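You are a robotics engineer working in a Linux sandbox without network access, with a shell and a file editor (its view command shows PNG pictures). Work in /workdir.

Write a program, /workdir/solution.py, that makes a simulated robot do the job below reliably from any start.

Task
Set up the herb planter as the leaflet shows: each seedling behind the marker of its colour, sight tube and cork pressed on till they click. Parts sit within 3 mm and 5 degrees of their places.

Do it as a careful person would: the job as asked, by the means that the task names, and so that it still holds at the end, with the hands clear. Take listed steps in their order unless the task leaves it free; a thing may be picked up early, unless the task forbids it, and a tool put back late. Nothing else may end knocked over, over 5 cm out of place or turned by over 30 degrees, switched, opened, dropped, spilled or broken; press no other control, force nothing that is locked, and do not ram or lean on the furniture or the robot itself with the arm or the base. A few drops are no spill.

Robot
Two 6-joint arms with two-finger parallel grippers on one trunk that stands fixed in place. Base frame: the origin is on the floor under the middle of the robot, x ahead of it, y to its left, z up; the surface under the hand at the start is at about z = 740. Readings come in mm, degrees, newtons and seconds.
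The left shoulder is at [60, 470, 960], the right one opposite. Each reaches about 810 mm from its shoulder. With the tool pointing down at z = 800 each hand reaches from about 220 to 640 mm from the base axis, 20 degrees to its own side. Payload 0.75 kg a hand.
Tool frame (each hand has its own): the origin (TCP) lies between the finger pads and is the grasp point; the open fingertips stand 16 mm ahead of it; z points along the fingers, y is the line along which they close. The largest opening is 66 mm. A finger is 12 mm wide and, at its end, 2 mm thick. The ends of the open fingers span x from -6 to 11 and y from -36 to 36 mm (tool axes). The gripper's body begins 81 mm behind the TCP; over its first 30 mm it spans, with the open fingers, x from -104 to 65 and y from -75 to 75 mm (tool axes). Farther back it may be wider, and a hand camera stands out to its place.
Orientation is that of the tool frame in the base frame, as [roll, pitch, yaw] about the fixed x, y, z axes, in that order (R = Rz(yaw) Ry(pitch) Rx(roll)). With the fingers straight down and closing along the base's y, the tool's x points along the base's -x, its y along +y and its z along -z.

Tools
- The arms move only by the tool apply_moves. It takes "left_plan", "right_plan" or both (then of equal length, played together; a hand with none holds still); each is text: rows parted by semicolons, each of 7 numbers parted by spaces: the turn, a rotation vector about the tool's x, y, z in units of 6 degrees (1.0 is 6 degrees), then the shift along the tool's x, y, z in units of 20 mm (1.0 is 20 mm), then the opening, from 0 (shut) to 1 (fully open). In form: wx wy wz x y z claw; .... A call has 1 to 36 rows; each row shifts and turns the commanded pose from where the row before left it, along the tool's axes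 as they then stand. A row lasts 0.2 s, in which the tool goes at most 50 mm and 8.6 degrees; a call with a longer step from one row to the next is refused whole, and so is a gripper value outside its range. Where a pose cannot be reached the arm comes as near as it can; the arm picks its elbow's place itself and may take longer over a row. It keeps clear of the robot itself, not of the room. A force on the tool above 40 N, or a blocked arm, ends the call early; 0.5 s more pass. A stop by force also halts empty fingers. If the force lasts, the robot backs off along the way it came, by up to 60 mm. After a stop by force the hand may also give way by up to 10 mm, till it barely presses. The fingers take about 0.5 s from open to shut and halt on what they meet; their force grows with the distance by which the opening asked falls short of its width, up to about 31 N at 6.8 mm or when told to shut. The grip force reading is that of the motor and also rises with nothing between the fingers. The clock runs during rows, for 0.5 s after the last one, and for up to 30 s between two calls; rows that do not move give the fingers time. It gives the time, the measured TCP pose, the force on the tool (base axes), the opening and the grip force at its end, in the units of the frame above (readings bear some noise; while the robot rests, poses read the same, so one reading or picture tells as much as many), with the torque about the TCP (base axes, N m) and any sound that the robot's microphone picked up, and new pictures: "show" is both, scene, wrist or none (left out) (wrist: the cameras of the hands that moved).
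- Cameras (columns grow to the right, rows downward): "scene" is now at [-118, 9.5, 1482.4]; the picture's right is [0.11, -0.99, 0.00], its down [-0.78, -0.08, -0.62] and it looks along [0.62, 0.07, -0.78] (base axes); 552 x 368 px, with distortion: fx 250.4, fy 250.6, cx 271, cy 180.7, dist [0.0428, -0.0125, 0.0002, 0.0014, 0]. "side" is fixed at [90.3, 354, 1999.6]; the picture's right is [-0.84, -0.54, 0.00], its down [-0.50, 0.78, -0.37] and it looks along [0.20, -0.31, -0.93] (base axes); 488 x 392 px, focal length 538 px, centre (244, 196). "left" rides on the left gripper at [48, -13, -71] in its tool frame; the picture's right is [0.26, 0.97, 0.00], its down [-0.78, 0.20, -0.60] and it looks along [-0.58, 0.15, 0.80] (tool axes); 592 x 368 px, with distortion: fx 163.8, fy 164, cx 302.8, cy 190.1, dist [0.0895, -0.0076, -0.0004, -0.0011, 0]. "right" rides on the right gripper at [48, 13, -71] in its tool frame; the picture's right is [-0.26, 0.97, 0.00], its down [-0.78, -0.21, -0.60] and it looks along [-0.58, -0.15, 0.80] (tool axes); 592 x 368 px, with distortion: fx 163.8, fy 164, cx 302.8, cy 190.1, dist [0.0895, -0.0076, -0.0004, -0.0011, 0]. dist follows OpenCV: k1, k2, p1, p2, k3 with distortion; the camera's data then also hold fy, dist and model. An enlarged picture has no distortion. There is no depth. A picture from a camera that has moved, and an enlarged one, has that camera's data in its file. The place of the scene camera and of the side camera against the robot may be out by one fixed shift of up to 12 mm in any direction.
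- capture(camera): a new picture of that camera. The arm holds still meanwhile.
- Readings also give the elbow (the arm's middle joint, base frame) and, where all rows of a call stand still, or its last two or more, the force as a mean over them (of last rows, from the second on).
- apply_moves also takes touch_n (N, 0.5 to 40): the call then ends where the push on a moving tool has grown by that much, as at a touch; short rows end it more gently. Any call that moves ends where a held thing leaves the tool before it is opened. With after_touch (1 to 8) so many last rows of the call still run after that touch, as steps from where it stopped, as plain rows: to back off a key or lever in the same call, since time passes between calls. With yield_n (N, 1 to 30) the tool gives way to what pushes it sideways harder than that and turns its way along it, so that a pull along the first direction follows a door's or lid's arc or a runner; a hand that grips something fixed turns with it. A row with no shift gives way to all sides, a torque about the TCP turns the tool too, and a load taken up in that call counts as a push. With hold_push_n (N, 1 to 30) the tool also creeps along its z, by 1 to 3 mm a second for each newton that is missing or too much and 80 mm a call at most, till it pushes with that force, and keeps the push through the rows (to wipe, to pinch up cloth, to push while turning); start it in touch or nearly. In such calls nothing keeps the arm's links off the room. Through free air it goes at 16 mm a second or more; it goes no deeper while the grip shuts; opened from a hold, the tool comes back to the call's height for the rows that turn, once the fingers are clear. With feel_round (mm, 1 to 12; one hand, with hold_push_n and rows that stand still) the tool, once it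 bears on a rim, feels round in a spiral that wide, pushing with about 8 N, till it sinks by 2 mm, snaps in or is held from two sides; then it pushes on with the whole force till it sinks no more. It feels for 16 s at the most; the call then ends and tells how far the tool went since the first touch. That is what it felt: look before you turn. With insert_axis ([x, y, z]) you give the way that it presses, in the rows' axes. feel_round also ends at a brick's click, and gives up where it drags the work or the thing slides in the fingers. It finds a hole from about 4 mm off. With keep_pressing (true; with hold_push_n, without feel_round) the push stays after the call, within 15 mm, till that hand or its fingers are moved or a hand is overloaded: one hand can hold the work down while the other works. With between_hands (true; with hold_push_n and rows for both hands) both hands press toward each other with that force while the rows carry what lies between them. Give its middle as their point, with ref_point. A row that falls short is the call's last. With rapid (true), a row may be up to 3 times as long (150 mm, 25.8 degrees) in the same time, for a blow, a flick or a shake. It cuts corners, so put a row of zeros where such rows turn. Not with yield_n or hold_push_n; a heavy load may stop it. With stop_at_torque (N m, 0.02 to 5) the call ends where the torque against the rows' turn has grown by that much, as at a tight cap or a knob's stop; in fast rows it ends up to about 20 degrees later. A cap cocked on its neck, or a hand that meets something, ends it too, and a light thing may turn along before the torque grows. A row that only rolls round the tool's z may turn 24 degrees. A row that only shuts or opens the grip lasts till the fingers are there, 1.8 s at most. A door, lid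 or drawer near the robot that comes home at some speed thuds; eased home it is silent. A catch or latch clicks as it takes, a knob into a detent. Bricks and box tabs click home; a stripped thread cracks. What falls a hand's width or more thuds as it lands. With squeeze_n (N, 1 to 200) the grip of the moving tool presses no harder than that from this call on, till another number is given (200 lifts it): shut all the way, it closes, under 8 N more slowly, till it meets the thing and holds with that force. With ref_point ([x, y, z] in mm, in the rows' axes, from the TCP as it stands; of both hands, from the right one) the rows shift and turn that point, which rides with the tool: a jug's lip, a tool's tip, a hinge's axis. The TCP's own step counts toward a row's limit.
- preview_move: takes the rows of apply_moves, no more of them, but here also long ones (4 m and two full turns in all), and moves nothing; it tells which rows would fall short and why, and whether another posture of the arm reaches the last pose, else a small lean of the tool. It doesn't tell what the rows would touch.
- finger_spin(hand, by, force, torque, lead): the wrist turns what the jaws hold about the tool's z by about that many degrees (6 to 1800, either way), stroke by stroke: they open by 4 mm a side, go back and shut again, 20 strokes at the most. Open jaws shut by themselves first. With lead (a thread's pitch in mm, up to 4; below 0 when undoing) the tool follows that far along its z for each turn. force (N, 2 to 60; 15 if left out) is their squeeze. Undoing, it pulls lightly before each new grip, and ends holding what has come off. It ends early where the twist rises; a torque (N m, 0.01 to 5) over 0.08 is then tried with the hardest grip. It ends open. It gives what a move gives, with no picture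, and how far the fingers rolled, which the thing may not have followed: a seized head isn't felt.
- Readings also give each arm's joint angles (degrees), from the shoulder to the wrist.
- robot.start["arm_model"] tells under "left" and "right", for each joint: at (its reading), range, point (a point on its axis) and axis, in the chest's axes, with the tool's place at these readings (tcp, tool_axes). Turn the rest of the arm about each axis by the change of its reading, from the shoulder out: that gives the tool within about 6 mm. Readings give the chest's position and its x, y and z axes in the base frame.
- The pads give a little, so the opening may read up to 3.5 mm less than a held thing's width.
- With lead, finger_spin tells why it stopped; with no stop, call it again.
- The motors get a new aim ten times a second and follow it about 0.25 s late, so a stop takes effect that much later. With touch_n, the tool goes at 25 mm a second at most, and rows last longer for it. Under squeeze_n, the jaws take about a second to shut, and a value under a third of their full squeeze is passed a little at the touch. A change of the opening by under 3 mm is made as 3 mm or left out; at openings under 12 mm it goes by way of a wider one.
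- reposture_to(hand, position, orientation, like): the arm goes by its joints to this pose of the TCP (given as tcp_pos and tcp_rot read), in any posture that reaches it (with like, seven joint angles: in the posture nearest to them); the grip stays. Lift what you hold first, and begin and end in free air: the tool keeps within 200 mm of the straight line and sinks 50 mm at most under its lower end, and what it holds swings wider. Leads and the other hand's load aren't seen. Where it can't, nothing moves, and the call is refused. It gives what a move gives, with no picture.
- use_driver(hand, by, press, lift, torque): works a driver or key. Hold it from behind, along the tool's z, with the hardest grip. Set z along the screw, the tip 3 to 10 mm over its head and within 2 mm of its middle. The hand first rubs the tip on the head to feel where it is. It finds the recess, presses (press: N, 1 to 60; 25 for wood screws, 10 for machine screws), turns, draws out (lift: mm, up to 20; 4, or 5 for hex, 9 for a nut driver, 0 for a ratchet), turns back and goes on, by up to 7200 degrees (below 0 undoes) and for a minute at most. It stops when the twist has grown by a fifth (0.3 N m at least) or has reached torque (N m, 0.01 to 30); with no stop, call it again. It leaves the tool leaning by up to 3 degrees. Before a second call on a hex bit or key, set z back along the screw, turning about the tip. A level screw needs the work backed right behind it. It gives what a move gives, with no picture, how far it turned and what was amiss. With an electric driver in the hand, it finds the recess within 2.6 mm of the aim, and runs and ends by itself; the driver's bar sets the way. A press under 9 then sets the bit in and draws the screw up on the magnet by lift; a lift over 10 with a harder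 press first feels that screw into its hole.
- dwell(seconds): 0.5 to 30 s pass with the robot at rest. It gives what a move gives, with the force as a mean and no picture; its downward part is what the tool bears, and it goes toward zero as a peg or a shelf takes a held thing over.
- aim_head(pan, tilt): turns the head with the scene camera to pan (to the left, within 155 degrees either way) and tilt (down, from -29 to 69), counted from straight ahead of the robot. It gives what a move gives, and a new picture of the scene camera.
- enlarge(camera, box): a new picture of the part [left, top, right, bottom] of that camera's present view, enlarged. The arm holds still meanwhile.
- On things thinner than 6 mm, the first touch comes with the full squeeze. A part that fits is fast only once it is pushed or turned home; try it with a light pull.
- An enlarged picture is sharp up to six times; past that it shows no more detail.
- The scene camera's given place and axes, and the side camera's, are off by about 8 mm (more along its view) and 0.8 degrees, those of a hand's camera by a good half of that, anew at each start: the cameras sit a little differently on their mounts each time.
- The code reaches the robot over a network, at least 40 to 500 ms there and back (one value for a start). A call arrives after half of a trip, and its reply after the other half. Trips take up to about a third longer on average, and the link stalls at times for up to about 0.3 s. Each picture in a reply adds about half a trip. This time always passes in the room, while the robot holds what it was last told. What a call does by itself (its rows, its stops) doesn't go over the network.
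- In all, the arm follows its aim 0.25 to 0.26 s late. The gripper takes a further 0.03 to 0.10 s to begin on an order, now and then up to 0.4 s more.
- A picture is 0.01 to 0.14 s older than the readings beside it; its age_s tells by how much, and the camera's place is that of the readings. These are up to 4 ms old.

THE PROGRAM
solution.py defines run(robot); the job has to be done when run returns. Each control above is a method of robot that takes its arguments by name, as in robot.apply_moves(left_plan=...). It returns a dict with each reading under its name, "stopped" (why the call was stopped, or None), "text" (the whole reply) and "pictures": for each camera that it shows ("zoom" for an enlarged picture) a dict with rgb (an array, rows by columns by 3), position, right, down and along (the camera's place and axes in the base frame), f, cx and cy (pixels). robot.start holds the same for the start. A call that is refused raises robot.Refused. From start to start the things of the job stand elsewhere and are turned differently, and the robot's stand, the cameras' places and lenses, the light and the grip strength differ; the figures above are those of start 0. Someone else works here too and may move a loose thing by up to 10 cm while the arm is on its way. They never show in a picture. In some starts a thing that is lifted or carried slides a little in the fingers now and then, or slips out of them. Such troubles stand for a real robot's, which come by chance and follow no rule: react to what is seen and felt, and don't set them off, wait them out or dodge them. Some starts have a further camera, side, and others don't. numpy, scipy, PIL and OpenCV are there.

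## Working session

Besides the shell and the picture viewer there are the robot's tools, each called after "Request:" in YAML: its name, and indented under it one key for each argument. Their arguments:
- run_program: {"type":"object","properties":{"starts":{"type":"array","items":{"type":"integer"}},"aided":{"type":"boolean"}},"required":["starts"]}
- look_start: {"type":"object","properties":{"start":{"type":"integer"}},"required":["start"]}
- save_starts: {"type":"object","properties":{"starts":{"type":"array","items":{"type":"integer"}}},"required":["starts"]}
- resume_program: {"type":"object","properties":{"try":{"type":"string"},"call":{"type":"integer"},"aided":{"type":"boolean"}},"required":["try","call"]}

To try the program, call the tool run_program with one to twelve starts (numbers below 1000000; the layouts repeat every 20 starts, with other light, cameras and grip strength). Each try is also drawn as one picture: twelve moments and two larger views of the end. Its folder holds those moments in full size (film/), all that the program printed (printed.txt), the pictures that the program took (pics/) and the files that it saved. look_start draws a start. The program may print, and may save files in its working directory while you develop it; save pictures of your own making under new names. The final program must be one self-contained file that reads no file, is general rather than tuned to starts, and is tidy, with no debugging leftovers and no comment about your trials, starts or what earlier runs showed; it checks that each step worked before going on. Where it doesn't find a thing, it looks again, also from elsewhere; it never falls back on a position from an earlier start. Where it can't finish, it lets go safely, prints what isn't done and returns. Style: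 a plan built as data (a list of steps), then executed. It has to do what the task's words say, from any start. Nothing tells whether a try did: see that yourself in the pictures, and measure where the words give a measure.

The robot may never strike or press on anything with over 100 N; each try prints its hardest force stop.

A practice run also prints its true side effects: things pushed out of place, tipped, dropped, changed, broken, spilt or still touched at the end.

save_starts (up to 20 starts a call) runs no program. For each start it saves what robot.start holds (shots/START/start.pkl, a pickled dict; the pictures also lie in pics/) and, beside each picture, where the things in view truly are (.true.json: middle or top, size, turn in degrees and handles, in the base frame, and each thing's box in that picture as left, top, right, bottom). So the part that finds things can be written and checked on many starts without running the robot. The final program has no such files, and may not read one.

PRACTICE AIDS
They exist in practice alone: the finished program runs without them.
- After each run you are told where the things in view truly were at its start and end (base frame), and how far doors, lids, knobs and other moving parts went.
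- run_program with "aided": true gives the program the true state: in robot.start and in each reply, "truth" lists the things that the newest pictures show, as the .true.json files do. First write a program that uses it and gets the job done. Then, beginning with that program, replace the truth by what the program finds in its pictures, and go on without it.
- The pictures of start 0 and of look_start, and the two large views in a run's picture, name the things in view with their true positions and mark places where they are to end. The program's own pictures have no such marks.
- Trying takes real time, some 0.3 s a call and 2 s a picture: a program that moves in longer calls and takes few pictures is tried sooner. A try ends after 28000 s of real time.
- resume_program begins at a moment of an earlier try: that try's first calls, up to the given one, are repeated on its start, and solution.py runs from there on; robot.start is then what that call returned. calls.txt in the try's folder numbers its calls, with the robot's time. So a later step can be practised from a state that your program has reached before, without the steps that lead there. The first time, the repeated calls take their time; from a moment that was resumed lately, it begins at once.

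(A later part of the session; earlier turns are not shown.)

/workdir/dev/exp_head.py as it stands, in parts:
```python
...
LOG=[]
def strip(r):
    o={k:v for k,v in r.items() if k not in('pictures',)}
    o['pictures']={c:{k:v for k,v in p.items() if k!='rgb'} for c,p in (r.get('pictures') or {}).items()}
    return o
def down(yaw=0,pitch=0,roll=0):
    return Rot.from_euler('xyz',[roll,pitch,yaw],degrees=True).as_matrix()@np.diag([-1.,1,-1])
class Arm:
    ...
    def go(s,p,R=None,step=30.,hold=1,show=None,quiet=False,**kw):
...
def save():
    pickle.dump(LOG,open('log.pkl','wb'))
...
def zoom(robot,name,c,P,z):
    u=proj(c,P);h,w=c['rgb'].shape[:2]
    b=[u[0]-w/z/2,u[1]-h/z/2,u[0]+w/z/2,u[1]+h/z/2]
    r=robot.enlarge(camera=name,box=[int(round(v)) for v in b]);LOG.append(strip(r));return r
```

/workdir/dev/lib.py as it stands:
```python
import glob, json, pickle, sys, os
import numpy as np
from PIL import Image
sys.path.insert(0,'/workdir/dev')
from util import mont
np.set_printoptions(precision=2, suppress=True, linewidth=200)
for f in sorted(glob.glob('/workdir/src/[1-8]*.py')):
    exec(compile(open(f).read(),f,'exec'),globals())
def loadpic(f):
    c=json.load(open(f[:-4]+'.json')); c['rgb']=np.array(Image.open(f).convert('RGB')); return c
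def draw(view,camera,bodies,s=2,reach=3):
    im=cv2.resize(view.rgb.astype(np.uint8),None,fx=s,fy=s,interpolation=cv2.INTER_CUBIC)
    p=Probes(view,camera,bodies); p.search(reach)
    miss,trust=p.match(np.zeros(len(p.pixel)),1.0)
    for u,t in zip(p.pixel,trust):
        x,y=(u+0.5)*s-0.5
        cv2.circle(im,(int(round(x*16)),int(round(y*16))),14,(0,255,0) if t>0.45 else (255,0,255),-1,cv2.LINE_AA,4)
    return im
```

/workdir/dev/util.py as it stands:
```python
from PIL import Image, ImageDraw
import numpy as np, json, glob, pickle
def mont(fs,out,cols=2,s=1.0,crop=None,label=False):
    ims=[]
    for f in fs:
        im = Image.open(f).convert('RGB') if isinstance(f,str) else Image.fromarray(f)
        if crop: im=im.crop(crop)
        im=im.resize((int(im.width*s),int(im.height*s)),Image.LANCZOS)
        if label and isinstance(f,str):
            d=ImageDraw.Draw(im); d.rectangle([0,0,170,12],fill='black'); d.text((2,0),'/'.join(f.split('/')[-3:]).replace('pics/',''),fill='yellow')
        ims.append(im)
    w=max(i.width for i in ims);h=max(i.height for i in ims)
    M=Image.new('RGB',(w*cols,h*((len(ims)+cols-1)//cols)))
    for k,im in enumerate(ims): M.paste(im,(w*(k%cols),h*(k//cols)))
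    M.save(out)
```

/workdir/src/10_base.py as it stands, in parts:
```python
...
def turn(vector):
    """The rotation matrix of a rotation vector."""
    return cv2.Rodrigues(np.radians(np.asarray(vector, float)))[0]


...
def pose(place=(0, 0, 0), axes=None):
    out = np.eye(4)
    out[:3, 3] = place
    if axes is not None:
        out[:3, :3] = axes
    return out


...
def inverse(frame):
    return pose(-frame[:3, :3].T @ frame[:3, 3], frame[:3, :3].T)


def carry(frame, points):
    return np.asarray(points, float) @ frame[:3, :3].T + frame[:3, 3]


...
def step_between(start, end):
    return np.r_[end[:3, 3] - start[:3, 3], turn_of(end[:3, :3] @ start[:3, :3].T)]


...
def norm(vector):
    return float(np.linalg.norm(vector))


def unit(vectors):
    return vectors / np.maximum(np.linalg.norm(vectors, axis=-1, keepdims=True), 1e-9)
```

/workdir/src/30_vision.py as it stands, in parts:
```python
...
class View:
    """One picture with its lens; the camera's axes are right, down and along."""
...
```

View /tmp/a.png

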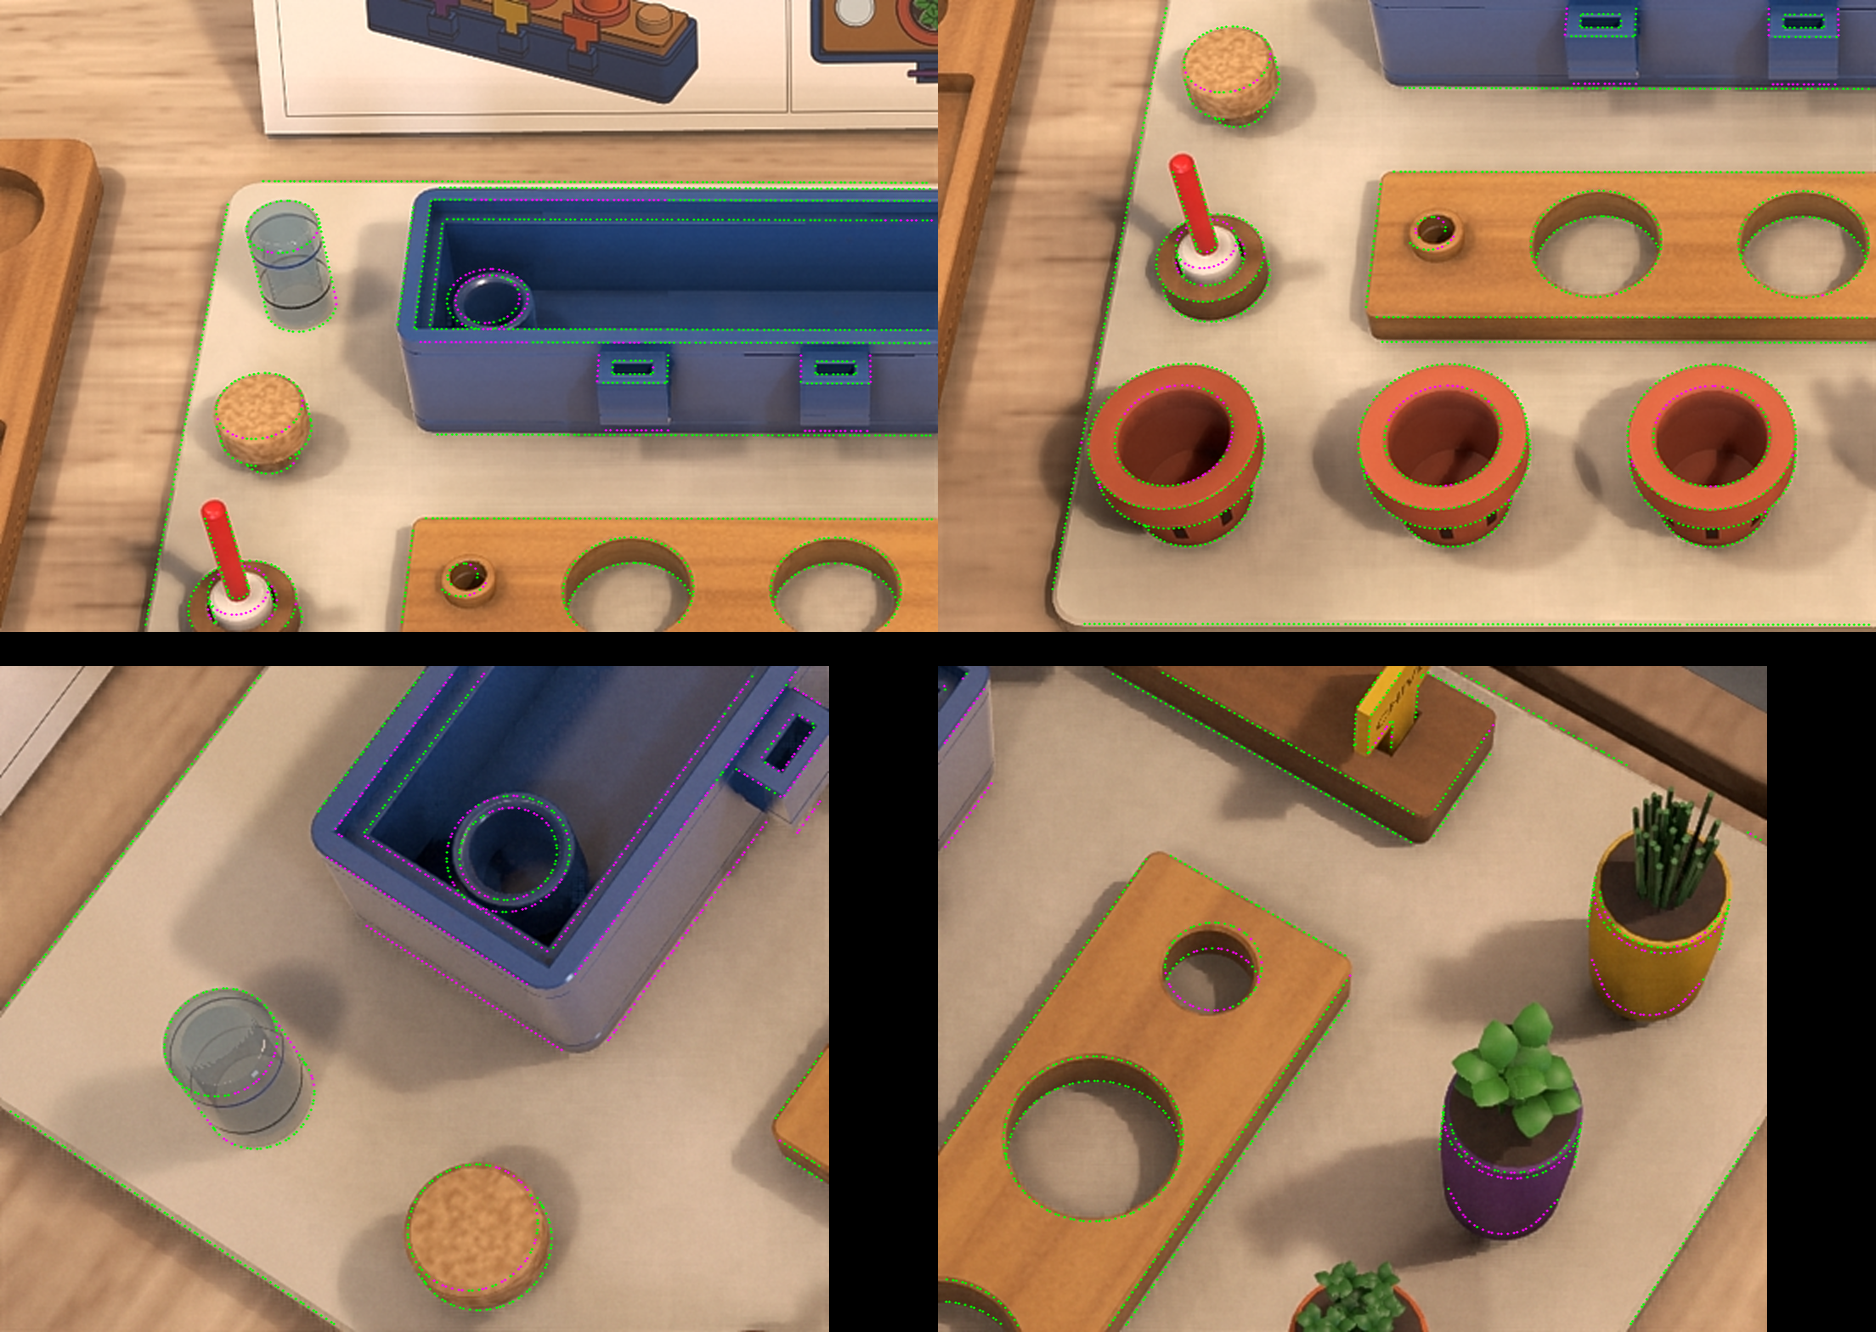

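```bash
cd /workdir; cat > src/40_chain.py <<'EOF'
# ---------------------------------------------------------------------------------- kinematics

JOINTS = [0, 1, 3, 4, 5, 6]


class Chain:
    """The six joints of one arm, from the model that the robot gives at its start."""

    def __init__(self, start, side):
        model = start['arm_model'][side]
        chest = pose(start['chest position'], np.array(start['chest axes'], float).T)
        self.at = np.array(model['at'], float)[JOINTS]
        self.limits = np.array(model['range'], float)[JOINTS]
        self.points = carry(chest, np.array(model['point'])[JOINTS])
        self.axes = unit(np.array(model['axis'], float)[JOINTS] @ chest[:3, :3].T)
        left, _, right = np.linalg.svd(np.array(model['tool_axes'], float).T)
        self.tool = chest @ pose(model['tcp'], left @ right)
        self.shoulder = self.points[1]

    def links(self, angles):
        """The tool's pose, and a point on each joint's axis and that axis."""
        frame, points, axes = np.eye(4), [], []
        for point, axis, angle in zip(self.points, self.axes, angles - self.at):
            points.append(carry(frame, point))
            axes.append(frame[:3, :3] @ axis)
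            spin = turn(axis * angle)
            frame = frame @ pose(point - spin @ point, spin)
        return frame @ self.tool, np.array(points), np.array(axes)

    def slopes(self, angles):
        """The tool's pose, and its shift and turn for a degree of each joint."""
        tool, points, axes = self.links(angles)
        return tool, np.c_[np.radians(np.cross(axes, tool[:3, 3] - points)), axes].T

    def solve(self, goal, angles):
        """The joint angles near the given ones that come closest to goal, and the miss in mm."""
        scale = np.array([1, 1, 1, 3, 3, 3.0])
        for _ in range(40):
            tool, slopes = self.slopes(angles)
            miss, slopes = step_between(tool, goal) * scale, slopes * scale[:, None]
            if norm(miss) < 0.01:
                break
            step = np.linalg.solve(slopes.T @ slopes + 0.01 * np.eye(6), slopes.T @ miss)
            angles = np.clip(angles + step * min(1, 20 / np.abs(step).max()), *self.limits.T)
        return angles, norm(miss)


EOF
cat > dev/t2.py <<'EOF'
from lib import *
s=pickle.load(open('/workdir/shots/0/start.pkl','rb'))
C={k:Chain(s,k) for k in('left','right')}
for run in ('003','004'):
  for o in pickle.load(open(f'/workdir/runs/{run}_start0/log.pkl','rb'))[-8:]:
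    if 'cmd' not in o: continue
    side=o['cmd'][0];q=np.array(o[side+'_joint angles'])[JOINTS]
    T=pose(o[side+'_tcp_pos'],Rotation.from_euler('xyz',o[side+'_tcp_rot'],degrees=True).as_matrix())
    q2,m=C[side].solve(T,q)
    print(step_between(C[side].links(q)[0],T),q2-q)
EOF
cd dev; python3 t2.py; cd ..
cat dev/exp_head.py src/10_base.py src/40_chain.py > solution.py; cat >> solution.py <<'EOF'
def run(robot):
    rng=np.random.default_rng(1)
    A={k:Arm(robot,k) for k in('left','right')}
    C={k:Chain(robot.start,k) for k in A}
    LOG.append(strip(robot.start))
    T={t['name']:np.array(t['centre']) for t in robot.start['truth']}
    off=T['level float']-[390,195,785]
    A['right'].go([300,-400,1020],down(),quiet=True);A['left'].go([300,400,1020],down(),quiet=True)
    for side,sg in (('left',1),('right',-1)):
        a=A[side];c=C[side];n=0
        while n<22:
            p=off+[rng.uniform(330,520),sg*rng.uniform(-60,190),rng.uniform(875,930)]
            d=p-c.shoulder;head=np.degrees(np.arctan2(d[1],d[0]))
            yaw=head+rng.uniform(-25,25) if rng.random()<0.6 else 0
            tilt=rng.uniform(0,40)
            R=down(yaw,-tilt)
            q,m=c.solve(pose(p,R),np.array(a.r[side+'_joint angles'])[JOINTS])
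            if m>0.1 or q[2]<22 or q[4]<15: continue
            n+=1
            a.go(p,R,show='wrist',hold=2,quiet=True)
            if n%4==0:
                r=robot.enlarge(camera=side,box=[200,60,420,200]);LOG.append(strip(r))
        a.go([300,sg*400,1020],down(),quiet=True)
    save()
EOF
```

```text
[-0.24 -0.31  0.4   0.03  0.05  0.  ] [ 0.03  1.43 -2.97  0.01  1.58  0.05]
[-0.08 -0.54  0.48 -0.1  -0.    0.01] [ 0.02  0.73 -1.57  0.08  0.76  0.04]
[ 0.39  0.23  0.08 -0.03 -0.03  0.01] [-0.04  0.01 -0.04  0.01 -0.02 -0.03]
[ 0.32  0.34 -0.14  0.08 -0.05 -0.06] [-0.01  0.02 -0.   -0.1   0.01 -0.04]
[-0.65 -0.01 -0.04  0.01  0.06 -0.1 ] [ 0.04 -0.05  0.09  0.03  0.01 -0.08]
[-0.22  0.04  0.04  0.06  0.09 -0.07] [ 0.02  0.02 -0.03 -0.02  0.12 -0.04]
[ 0.22  0.1   0.45  0.01 -0.11  0.02] [ 0.   -0.09  0.   -0.08  0.    0.08]
[ 0.22  0.1  -0.05 -0.08  0.02  0.02] [-0.05  0.08 -0.06  0.07  0.03 -0.05]
[ 0.23 -0.15  0.13 -0.05 -0.07  0.04] [-0.   -0.01 -0.01 -0.02 -0.06  0.04]
[ 0.02  0.37 -0.14  0.02 -0.02 -0.06] [-0.02 -0.05  0.09 -0.03 -0.04 -0.07]
[ 0.2  -0.05  0.28 -0.06 -0.01  0.07] [-0.01 -0.   -0.03 -0.08 -0.01  0.14]
[ 0.11 -0.37  0.22 -0.02  0.   -0.06] [ 0.01  0.06 -0.12  0.01  0.05 -0.05]
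```

Request:
run_program:
  starts: [0,6,14]
  aided: true

```text
start 0: the program ran to its end; ended at 127 s after 58 calls; force stops 0; side effects: none; picture: runs/005_start0/film.png
truly, at the start (base frame, mm): level float middle [390.0, 195.0, 785.0], turned -90.0 degrees; bamboo deck middle [394.0, -5.0, 763.0], turned -90.0 degrees; slotted plant pot middle [305.0, 190.0, 771.0], turned -90.0 degrees; basil seedling middle [305.0, -123.0, 790.0], turned -90.0 degrees; basil marker middle [530.0, -210.0, 779.0], turned -90.0 degrees; slotted plant pot middle [305.0, 107.0, 771.0], turned -90.0 degrees; chives seedling middle [305.0, -193.0, 797.0], turned -90.0 degrees; chives marker middle [390.0, -210.0, 779.0], turned -90.0 degrees; slotted plant pot middle [305.0, 24.0, 771.0], turned -90.0 degrees; parsley seedling middle [305.0, -53.0, 787.0], turned -90.0 degrees; parsley marker middle [460.0, -210.0, 779.0], turned -90.0 degrees; clear sight tube middle [535.0, 195.0, 774.0], turned -90.0 degrees; cork stopper middle [465.0, 197.0, 765.0], turned -90.0 degrees; potting board middle [430.0, -5.0, 754.0], turned -90.0 degrees; blue planter trough middle [503.0, -5.0, 777.0], turned -90.0 degrees; knurled gland nut middle [333.0, -325.0, 747.0], turned -90.0 degrees
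truly, at the end (base frame, mm): level float middle [390.0, 195.0, 785.0], turned -90.0 degrees; bamboo deck middle [394.0, -5.0, 763.0], turned -90.0 degrees; slotted plant pot middle [305.0, 190.0, 771.0], turned -90.0 degrees; basil seedling middle [305.0, -123.0, 790.0], turned -90.0 degrees; basil marker middle [530.0, -210.0, 779.0], turned -90.0 degrees; slotted plant pot middle [305.0, 107.0, 771.0], turned -90.0 degrees; chives seedling middle [305.0, -193.0, 797.0], turned -90.0 degrees; chives marker middle [390.0, -210.0, 779.0], turned -90.0 degrees; slotted plant pot middle [305.0, 24.0, 771.0], turned -90.0 degrees; parsley seedling middle [305.0, -53.0, 787.0], turned -90.0 degrees; parsley marker middle [460.0, -210.0, 779.0], turned -90.0 degrees; clear sight tube middle [535.0, 195.0, 774.0], turned -90.0 degrees; cork stopper middle [465.0, 197.0, 765.0], turned -90.0 degrees; knurled gland nut middle [333.0, -325.0, 747.0], turned -90.0 degrees; green index cap middle [312.0, -502.0, 747.0], turned -90.0 degrees; knurled gland nut middle [402.0, -325.0, 747.0], turned -90.0 degrees

start 6: the program ran to its end; ended at 131 s after 58 calls; force stops 0; side effects: none; picture: runs/005_start6/film.png
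truly, at the start (base frame, mm): level float middle [490.0, 245.0, 785.0], turned -90.0 degrees; bamboo deck middle [494.0, 45.0, 763.0], turned -90.0 degrees; slotted plant pot middle [405.0, 240.0, 771.0], turned -90.0 degrees; basil seedling middle [405.0, -73.0, 790.0], turned -90.0 degrees; basil marker middle [630.0, -160.0, 779.0], turned -90.0 degrees; slotted plant pot middle [405.0, 157.0, 771.0], turned -90.0 degrees; chives seedling middle [405.0, -143.0, 797.0], turned -90.0 degrees; chives marker middle [490.0, -160.0, 779.0], turned -90.0 degrees; slotted plant pot middle [405.0, 74.0, 771.0], turned -90.0 degrees; parsley seedling middle [405.0, -3.0, 787.0], turned -90.0 degrees; parsley marker middle [560.0, -160.0, 779.0], turned -90.0 degrees; clear sight tube middle [635.0, 245.0, 774.0], turned -90.0 degrees; cork stopper middle [565.0, 247.0, 765.0], turned -90.0 degrees; knurled gland nut middle [433.0, -275.0, 747.0], turned -90.0 degrees; potting board middle [530.0, 45.0, 754.0], turned -90.0 degrees; knurled gland nut middle [502.0, -275.0, 747.0], turned -90.0 degrees
truly, at the end (base frame, mm): level float middle [490.0, 245.0, 785.0], turned -90.0 degrees; bamboo deck middle [494.0, 45.0, 763.0], turned -90.0 degrees; slotted plant pot middle [405.0, 240.0, 771.0], turned -90.0 degrees; basil seedling middle [405.0, -73.0, 790.0], turned -90.0 degrees; basil marker middle [630.0, -160.0, 779.0], turned -90.0 degrees; slotted plant pot middle [405.0, 157.0, 771.0], turned -90.0 degrees; chives seedling middle [405.0, -143.0, 797.0], turned -90.0 degrees; chives marker middle [490.0, -160.0, 779.0], turned -90.0 degrees; slotted plant pot middle [405.0, 74.0, 771.0], turned -90.0 degrees; parsley seedling middle [405.0, -3.0, 787.0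], turned -90.0 degrees; parsley marker middle [560.0, -160.0, 779.0], turned -90.0 degrees; clear sight tube middle [635.0, 245.0, 774.0], turned -90.0 degrees; cork stopper middle [565.0, 247.0, 765.0], turned -90.0 degrees; green index cap middle [412.0, -452.0, 747.0], turned -90.0 degrees; red index cap middle [412.0, -512.0, 747.0], turned -90.0 degrees; knurled gland nut middle [433.0, -275.0, 747.0], turned -90.0 degrees

start 14: the program ran to its end; ended at 128 s after 58 calls; force stops 0; side effects: none; picture: runs/005_start14/film.png
truly, at the start (base frame, mm): level float middle [390.0, 95.0, 785.0], turned -90.0 degrees; bamboo deck middle [394.0, -105.0, 763.0], turned -90.0 degrees; slotted plant pot middle [305.0, 90.0, 771.0], turned -90.0 degrees; basil seedling middle [305.0, -223.0, 790.0], turned -90.0 degrees; basil marker middle [530.0, -310.0, 779.0], turned -90.0 degrees; slotted plant pot middle [305.0, 7.0, 771.0], turned -90.0 degrees; chives seedling middle [305.0, -293.0, 797.0], turned -90.0 degrees; chives marker middle [390.0, -310.0, 779.0], turned -90.0 degrees; slotted plant pot middle [305.0, -76.0, 771.0], turned -90.0 degrees; parsley seedling middle [305.0, -153.0, 787.0], turned -90.0 degrees; parsley marker middle [460.0, -310.0, 779.0], turned -90.0 degrees; clear sight tube middle [535.0, 95.0, 774.0], turned -90.0 degrees; cork stopper middle [465.0, 97.0, 765.0], turned -90.0 degrees; potting board middle [430.0, -105.0, 754.0], turned -90.0 degrees; blue planter trough middle [503.0, -105.0, 777.0], turned -90.0 degrees; knurled gland nut middle [333.0, -425.0, 747.0], turned -90.0 degrees
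truly, at the end (base frame, mm): level float middle [390.0, 95.0, 785.0], turned -90.0 degrees; bamboo deck middle [394.0, -105.0, 763.0], turned -90.0 degrees; slotted plant pot middle [305.0, 90.0, 771.0], turned -90.0 degrees; basil seedling middle [305.0, -223.0, 790.0], turned -90.0 degrees; basil marker middle [530.0, -310.0, 779.0], turned -90.0 degrees; slotted plant pot middle [305.0, 7.0, 771.0], turned -90.0 degrees; chives seedling middle [305.0, -293.0, 797.0], turned -90.0 degrees; chives marker middle [390.0, -310.0, 779.0], turned -90.0 degrees; slotted plant pot middle [305.0, -76.0, 771.0], turned -90.0 degrees; parsley seedling middle [305.0, -153.0, 787.0], turned -90.0 degrees; parsley marker middle [460.0, -310.0, 779.0], turned -90.0 degrees; clear sight tube middle [535.0, 95.0, 774.0], turned -90.0 degrees; cork stopper middle [465.0, 97.0, 765.0], turned -90.0 degrees; knurled gland nut middle [333.0, -425.0, 747.0], turned -90.0 degrees; knurled gland nut middle [402.0, -425.0, 747.0], turned -90.0 degrees; knurled gland nut middle [471.0, -425.0, 747.0], turned -90.0 degrees
```

```bash
cd /workdir/dev; cat > t3.py <<'EOF'
from model0 import *
def tcp(o,side): return pose(o[side+'_tcp_pos'],Rotation.from_euler('xyz',o[side+'_tcp_rot'],degrees=True).as_matrix())
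def bp(view,mount,uv,axis,val):
    K=np.array([[view.focal[0],0,view.centre[0]],[0,view.focal[1],view.centre[1]],[0,0,1]])
    d=np.r_[cv2.undistortPoints(np.array([[uv]],float),K,view.dist)[0,0],1]
    d=mount[:3,:3]@d;o=mount[:3,3];return o+d*(val-o[axis])/d[axis]
if __name__=='__main__':
    out=[]
    for i in (0,6,14,1,2,3):
        s=pickle.load(open(f'/workdir/shots/{i}/start.pkl','rb'))
        for side in ('left','right'):
            v=View(s['pictures'][side]);m=inverse(tcp(s,side))@v.given
            if i<7: print(i,side,m[:3,3],m[:3,2],m[:3,0],v.focal,v.centre,v.dist,v.size)
            if i in (0,6): out.append(np.clip(255*(v.rgb/255)**0.5,0,255).astype(np.uint8))
    mont(out,'/tmp/a.png',2,1.5)
EOF
python3 t3.py
```

```text
0 left [ 47.4  -12.52 -71.04] [-0.58  0.15  0.8 ] [0.26 0.97 0.  ] [163.8 164. ] [302.3 189.6] [ 0.09 -0.01 -0.   -0.    0.  ] [592 368]
0 right [ 48.26  13.29 -70.07] [-0.58 -0.15  0.8 ] [-0.26  0.97  0.  ] [163.8 164. ] [302.3 189.6] [ 0.09 -0.01 -0.   -0.    0.  ] [592 368]
6 left [ 48.32 -12.24 -70.83] [-0.58  0.15  0.8 ] [ 0.26  0.97 -0.  ] [163.8 164. ] [302.3 189.6] [ 0.09 -0.01 -0.   -0.    0.  ] [592 368]
6 right [ 48.45  12.18 -70.15] [-0.58 -0.15  0.8 ] [-0.25  0.97  0.  ] [163.8 164. ] [302.3 189.6] [ 0.09 -0.01 -0.   -0.    0.  ] [592 368]
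1 left [ 47.27 -12.92 -70.73] [-0.58  0.15  0.8 ] [ 0.26  0.97 -0.  ] [163.8 164. ] [302.3 189.6] [ 0.09 -0.01 -0.   -0.    0.  ] [592 368]
1 right [ 48.08  13.12 -69.86] [-0.58 -0.15  0.8 ] [-0.26  0.97  0.  ] [163.8 164. ] [302.3 189.6] [ 0.09 -0.01 -0.   -0.    0.  ] [592 368]
2 left [ 49.28 -13.44 -69.04] [-0.58  0.15  0.8 ] [ 0.26  0.97 -0.  ] [163.8 164. ] [302.3 189.6] [ 0.09 -0.01 -0.   -0.    0.  ] [592 368]
2 right [ 48.19  13.12 -70.06] [-0.58 -0.15  0.8 ] [-0.25  0.97 -0.  ] [163.8 164. ] [302.3 189.6] [ 0.09 -0.01 -0.   -0.    0.  ] [592 368]
3 left [ 48.72 -12.97 -70.65] [-0.57  0.15  0.8 ] [ 0.25  0.97 -0.  ] [163.8 164. ] [302.3 189.6] [ 0.09 -0.01 -0.   -0.    0.  ] [592 368]
3 right [ 47.89  12.68 -70.29] [-0.58 -0.15  0.8 ] [-0.26  0.97  0.  ] [163.8 164. ] [302.3 189.6] [ 0.09 -0.01 -0.   -0.    0.  ] [592 368]
```

View /tmp/a.png

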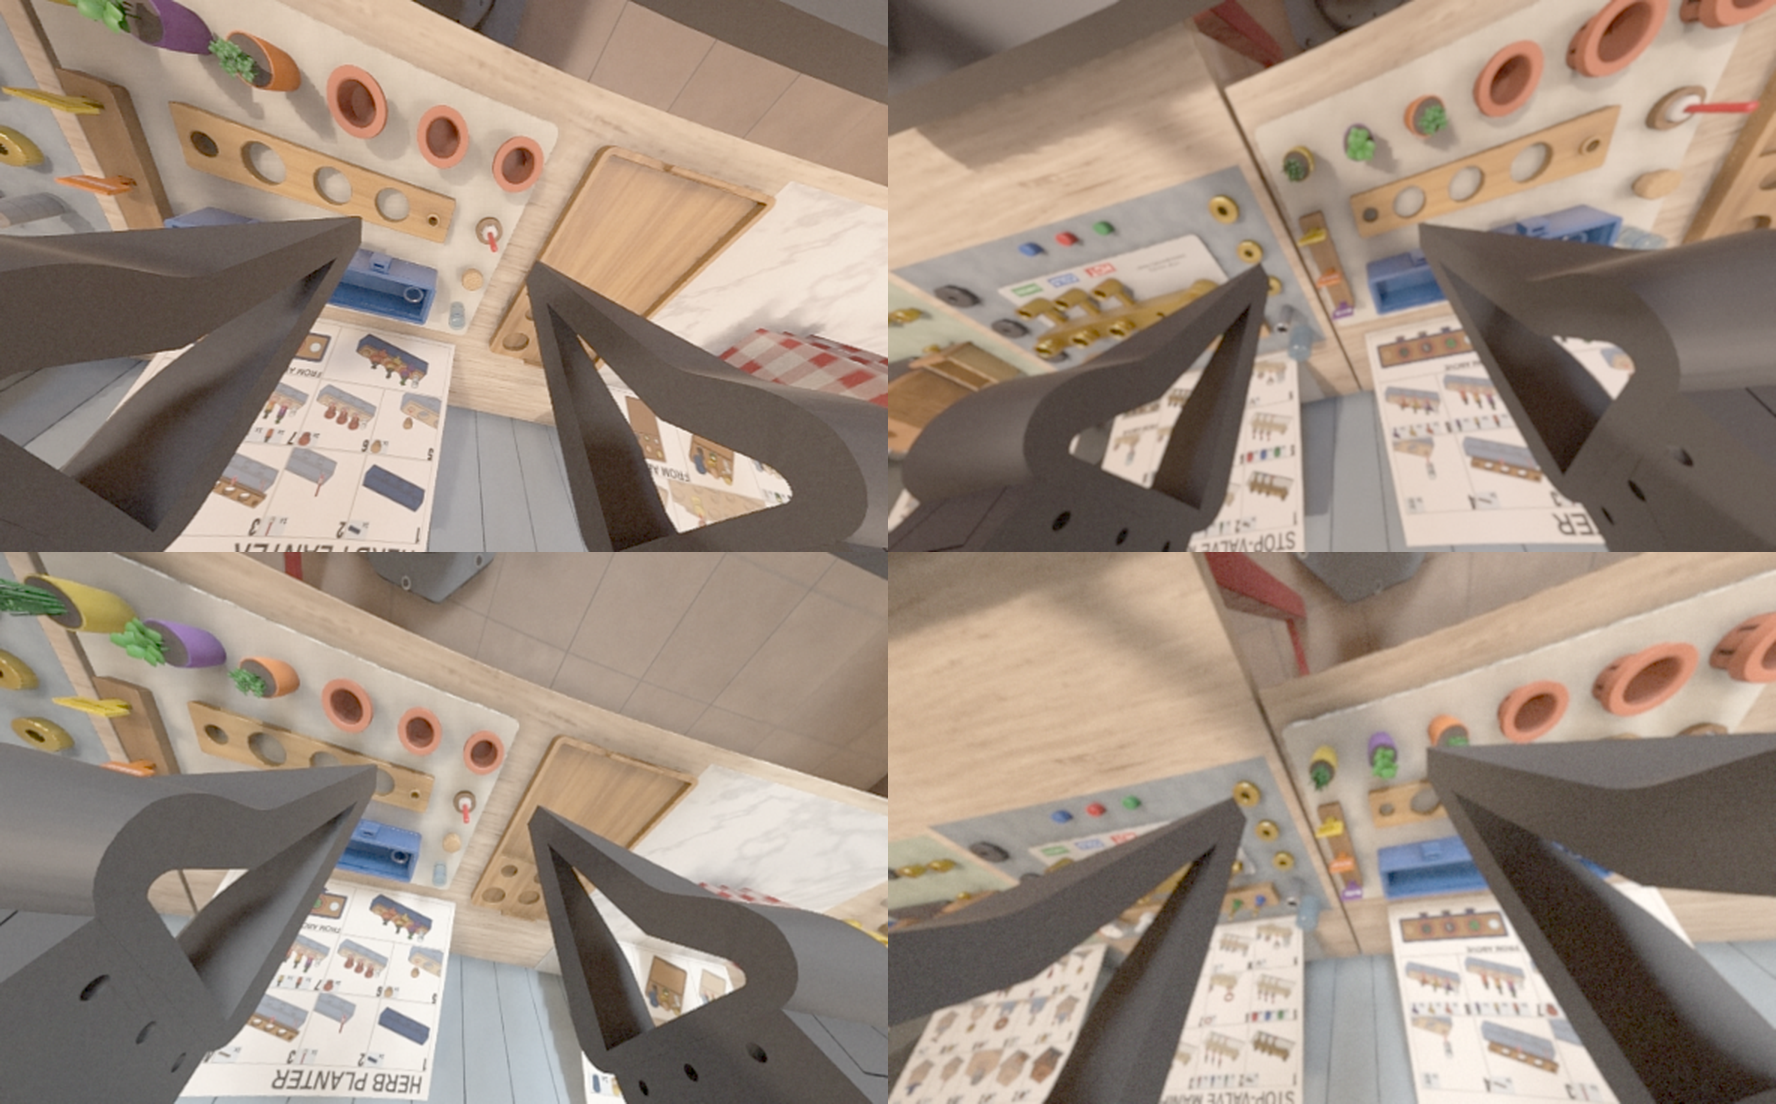

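```bash
cd /workdir; cat dev/exp_head.py > solution.py; cat >> solution.py <<'EOF'
def run(robot):
    A={k:Arm(robot,k) for k in('left','right')}
    LOG.append(strip(robot.start))
    A['right'].go([380,-200,960],down(),quiet=True);A['left'].go([380,200,960],down(),quiet=True)
    for claw in (1,0.7,0.4,0.2,0):
        t=';'.join(['0 0 0 0 0 0 %g'%claw]*5)
        r=robot.apply_moves(left_plan=t,right_plan=t,show='wrist');LOG.append(strip(r))
        if claw in(1,0):
            for s in A: LOG.append(strip(robot.enlarge(camera=s,box=[200,110,400,240])))
    print([ (o['left_finger_gap'],o['right_finger_gap']) for o in LOG if 'left_finger_gap' in o])
    save()
EOF
```

```text
(no output)
```

Request:
run_program:
  starts: [0,6,14]

```text
start 0: the program ran to its end; ended at 14 s after 11 calls; force stops 0; side effects: none; picture: runs/006_start0/film.png
truly, at the start (base frame, mm): level float middle [390.0, 195.0, 785.0], turned -90.0 degrees; bamboo deck middle [394.0, -5.0, 763.0], turned -90.0 degrees; slotted plant pot middle [305.0, 190.0, 771.0], turned -90.0 degrees; basil seedling middle [305.0, -123.0, 790.0], turned -90.0 degrees; basil marker middle [530.0, -210.0, 779.0], turned -90.0 degrees; slotted plant pot middle [305.0, 107.0, 771.0], turned -90.0 degrees; chives seedling middle [305.0, -193.0, 797.0], turned -90.0 degrees; chives marker middle [390.0, -210.0, 779.0], turned -90.0 degrees; slotted plant pot middle [305.0, 24.0, 771.0], turned -90.0 degrees; parsley seedling middle [305.0, -53.0, 787.0], turned -90.0 degrees; parsley marker middle [460.0, -210.0, 779.0], turned -90.0 degrees; clear sight tube middle [535.0, 195.0, 774.0], turned -90.0 degrees; cork stopper middle [465.0, 197.0, 765.0], turned -90.0 degrees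; potting board middle [430.0, -5.0, 754.0], turned -90.0 degrees; blue planter trough middle [503.0, -5.0, 777.0], turned -90.0 degrees; knurled gland nut middle [333.0, -325.0, 747.0], turned -90.0 degrees
truly, at the end (base frame, mm): level float middle [390.0, 195.0, 785.0], turned -90.0 degrees; bamboo deck middle [394.0, -5.0, 763.0], turned -90.0 degrees; slotted plant pot middle [305.0, 190.0, 771.0], turned -90.0 degrees; basil seedling middle [305.0, -123.0, 790.0], turned -90.0 degrees; basil marker middle [530.0, -210.0, 779.0], turned -90.0 degrees; slotted plant pot middle [305.0, 107.0, 771.0], turned -90.0 degrees; chives seedling middle [305.0, -193.0, 797.0], turned -90.0 degrees; chives marker middle [390.0, -210.0, 779.0], turned -90.0 degrees; slotted plant pot middle [305.0, 24.0, 771.0], turned -90.0 degrees; parsley seedling middle [305.0, -53.0, 787.0], turned -90.0 degrees; parsley marker middle [460.0, -210.0, 779.0], turned -90.0 degrees; clear sight tube middle [535.0, 195.0, 774.0], turned -90.0 degrees; cork stopper middle [465.0, 197.0, 765.0], turned -90.0 degrees; knurled gland nut middle [402.0, -325.0, 747.0], turned -90.0 degrees; knurled gland nut middle [333.0, -325.0, 747.0], turned -90.0 degrees; knurled gland nut middle [471.0, -325.0, 747.0], turned -90.0 degrees
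[(65.9, 65.9), (65.9, 65.9), (65.9, 65.9), (65.9, 65.9), (45.9, 45.9), (25.9, 25.9), (13.0, 13.0), (0.0, 0.0)]

start 6: the program ran to its end; ended at 17 s after 11 calls; force stops 0; side effects: none; picture: runs/006_start6/film.png
truly, at the start (base frame, mm): level float middle [490.0, 245.0, 785.0], turned -90.0 degrees; bamboo deck middle [494.0, 45.0, 763.0], turned -90.0 degrees; slotted plant pot middle [405.0, 240.0, 771.0], turned -90.0 degrees; basil seedling middle [405.0, -73.0, 790.0], turned -90.0 degrees; basil marker middle [630.0, -160.0, 779.0], turned -90.0 degrees; slotted plant pot middle [405.0, 157.0, 771.0], turned -90.0 degrees; chives seedling middle [405.0, -143.0, 797.0], turned -90.0 degrees; chives marker middle [490.0, -160.0, 779.0], turned -90.0 degrees; slotted plant pot middle [405.0, 74.0, 771.0], turned -90.0 degrees; parsley seedling middle [405.0, -3.0, 787.0], turned -90.0 degrees; parsley marker middle [560.0, -160.0, 779.0], turned -90.0 degrees; clear sight tube middle [635.0, 245.0, 774.0], turned -90.0 degrees; cork stopper middle [565.0, 247.0, 765.0], turned -90.0 degrees; knurled gland nut middle [433.0, -275.0, 747.0], turned -90.0 degrees; potting board middle [530.0, 45.0, 754.0], turned -90.0 degrees; knurled gland nut middle [502.0, -275.0, 747.0], turned -90.0 degrees
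truly, at the end (base frame, mm): level float middle [490.0, 245.0, 785.0], turned -90.0 degrees; bamboo deck middle [494.0, 45.0, 763.0], turned -90.0 degrees; slotted plant pot middle [405.0, 240.0, 771.0], turned -90.0 degrees; basil seedling middle [405.0, -73.0, 790.0], turned -90.0 degrees; basil marker middle [630.0, -160.0, 779.0], turned -90.0 degrees; slotted plant pot middle [405.0, 157.0, 771.0], turned -90.0 degrees; chives seedling middle [405.0, -143.0, 797.0], turned -90.0 degrees; chives marker middle [490.0, -160.0, 779.0], turned -90.0 degrees; slotted plant pot middle [405.0, 74.0, 771.0], turned -90.0 degrees; parsley seedling middle [405.0, -3.0, 787.0], turned -90.0 degrees; parsley marker middle [560.0, -160.0, 779.0], turned -90.0 degrees; clear sight tube middle [635.0, 245.0, 774.0], turned -90.0 degrees; cork stopper middle [565.0, 247.0, 765.0], turned -90.0 degrees; knurled gland nut middle [433.0, -275.0, 747.0], turned -90.0 degrees; knurled gland nut middle [502.0, -275.0, 747.0], turned -90.0 degrees; knurled gland nut middle [571.0, -275.0, 747.0], turned -90.0 degrees
[(66.1, 66.1), (66.1, 66.1), (66.1, 66.1), (66.1, 66.1), (45.9, 45.9), (26.0, 26.0), (12.9, 12.9), (0.0, 0.0)]

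start 14: the program ran to its end; ended at 14 s after 11 calls; force stops 0; side effects: none; picture: runs/006_start14/film.png
truly, at the start (base frame, mm): level float middle [390.0, 95.0, 785.0], turned -90.0 degrees; bamboo deck middle [394.0, -105.0, 763.0], turned -90.0 degrees; slotted plant pot middle [305.0, 90.0, 771.0], turned -90.0 degrees; basil seedling middle [305.0, -223.0, 790.0], turned -90.0 degrees; basil marker middle [530.0, -310.0, 779.0], turned -90.0 degrees; slotted plant pot middle [305.0, 7.0, 771.0], turned -90.0 degrees; chives seedling middle [305.0, -293.0, 797.0], turned -90.0 degrees; chives marker middle [390.0, -310.0, 779.0], turned -90.0 degrees; slotted plant pot middle [305.0, -76.0, 771.0], turned -90.0 degrees; parsley seedling middle [305.0, -153.0, 787.0], turned -90.0 degrees; parsley marker middle [460.0, -310.0, 779.0], turned -90.0 degrees; clear sight tube middle [535.0, 95.0, 774.0], turned -90.0 degrees; cork stopper middle [465.0, 97.0, 765.0], turned -90.0 degrees; potting board middle [430.0, -105.0, 754.0], turned -90.0 degrees; blue planter trough middle [503.0, -105.0, 777.0], turned -90.0 degrees; knurled gland nut middle [333.0, -425.0, 747.0], turned -90.0 degrees
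truly, at the end (base frame, mm): level float middle [390.0, 95.0, 785.0], turned -90.0 degrees; bamboo deck middle [394.0, -105.0, 763.0], turned -90.0 degrees; slotted plant pot middle [305.0, 90.0, 771.0], turned -90.0 degrees; basil seedling middle [305.0, -223.0, 790.0], turned -90.0 degrees; basil marker middle [530.0, -310.0, 779.0], turned -90.0 degrees; slotted plant pot middle [305.0, 7.0, 771.0], turned -90.0 degrees; chives seedling middle [305.0, -293.0, 797.0], turned -90.0 degrees; chives marker middle [390.0, -310.0, 779.0], turned -90.0 degrees; slotted plant pot middle [305.0, -76.0, 771.0], turned -90.0 degrees; parsley seedling middle [305.0, -153.0, 787.0], turned -90.0 degrees; parsley marker middle [460.0, -310.0, 779.0], turned -90.0 degrees; clear sight tube middle [535.0, 95.0, 774.0], turned -90.0 degrees; cork stopper middle [465.0, 97.0, 765.0], turned -90.0 degrees; potting board middle [430.0, -105.0, 754.0], turned -90.0 degrees; breakfast tray middle [438.0, 294.0, 756.0], turned -90.0 degrees; blue planter trough middle [503.0, -105.0, 777.0], turned -90.0 degrees
[(65.9, 65.9), (65.9, 65.9), (65.9, 65.9), (65.9, 65.9), (46.0, 46.0), (26.0, 26.0), (12.9, 12.9), (0.0, 0.0)]
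```

```bash
cd /workdir/dev; d=$(ls -d ../runs/*start6 | tail -1); echo $d; cat $d/printed.txt; ls $d/pics | grep png | tr '\n' ' '; python3 -c "
from lib import *
fs=sorted(glob.glob('$d/pics/*left.png'))[1:]
z=sorted(glob.glob('$d/pics/*zoom.png'))
mont([np.clip(255*(loadpic(f)['rgb']/255)**0.5,0,255).astype(np.uint8) for f in [fs[0],fs[2],fs[4],z[0],z[2],z[3]]],'/tmp/a.png',3,1)
"
```

```text
../runs/006_start6
[(66.1, 66.1), (66.1, 66.1), (66.1, 66.1), (66.1, 66.1), (45.9, 45.9), (26.0, 26.0), (12.9, 12.9), (0.0, 0.0)]
000_left.png 000_right.png 000_scene.png 000_side.png 003_left.png 003_right.png 005_zoom.png 006_zoom.png 007_left.png 007_right.png 008_left.png 008_right.png 010_left.png 010_right.png 011_left.png 011_right.png 012_zoom.png 014_zoom.png 
```

View /tmp/a.png

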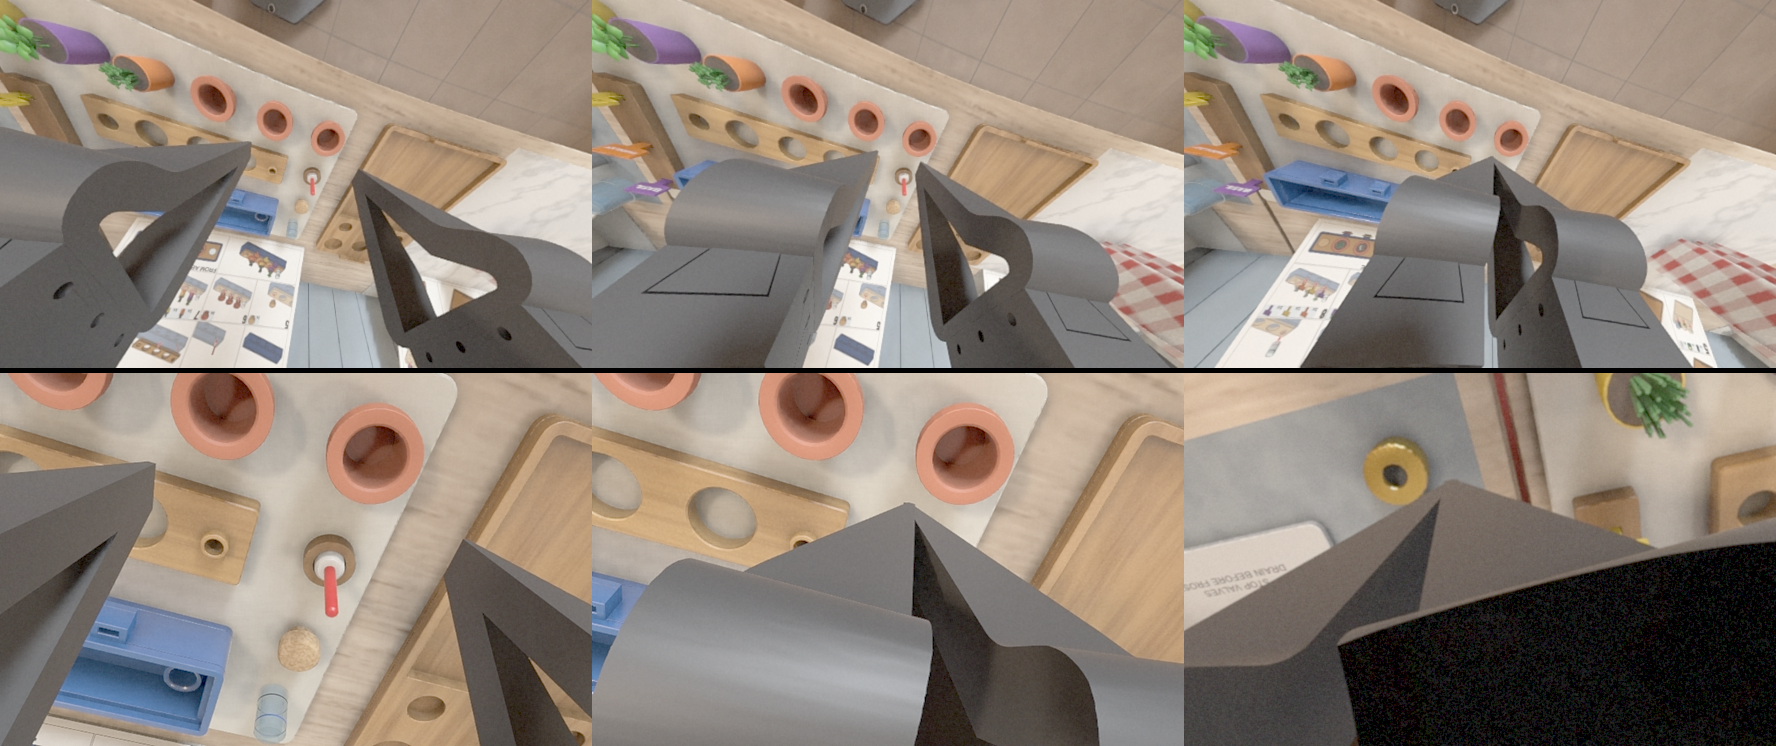

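```bash
cd /workdir/dev; python3 -c "
from lib import *
out=[]
for st,side in ((0,'left'),(6,'right'),(14,'left'),(14,'right')):
    fs=sorted(glob.glob(f'../runs/006_start{st}/pics/*{side}.png'))[1:]
    out+=[np.clip(255*(loadpic(f)['rgb']/255)**0.6,0,255).astype(np.uint8) for f in fs[1:]]
mont(out,'/tmp/a.png',4,0.7)
mont([f'../shots/{i}/pics/000_{s}.png' for i in range(1,19) for s in ('left','right')],'/tmp/b.png',6,0.45)
"
```

```text
(no output)
```

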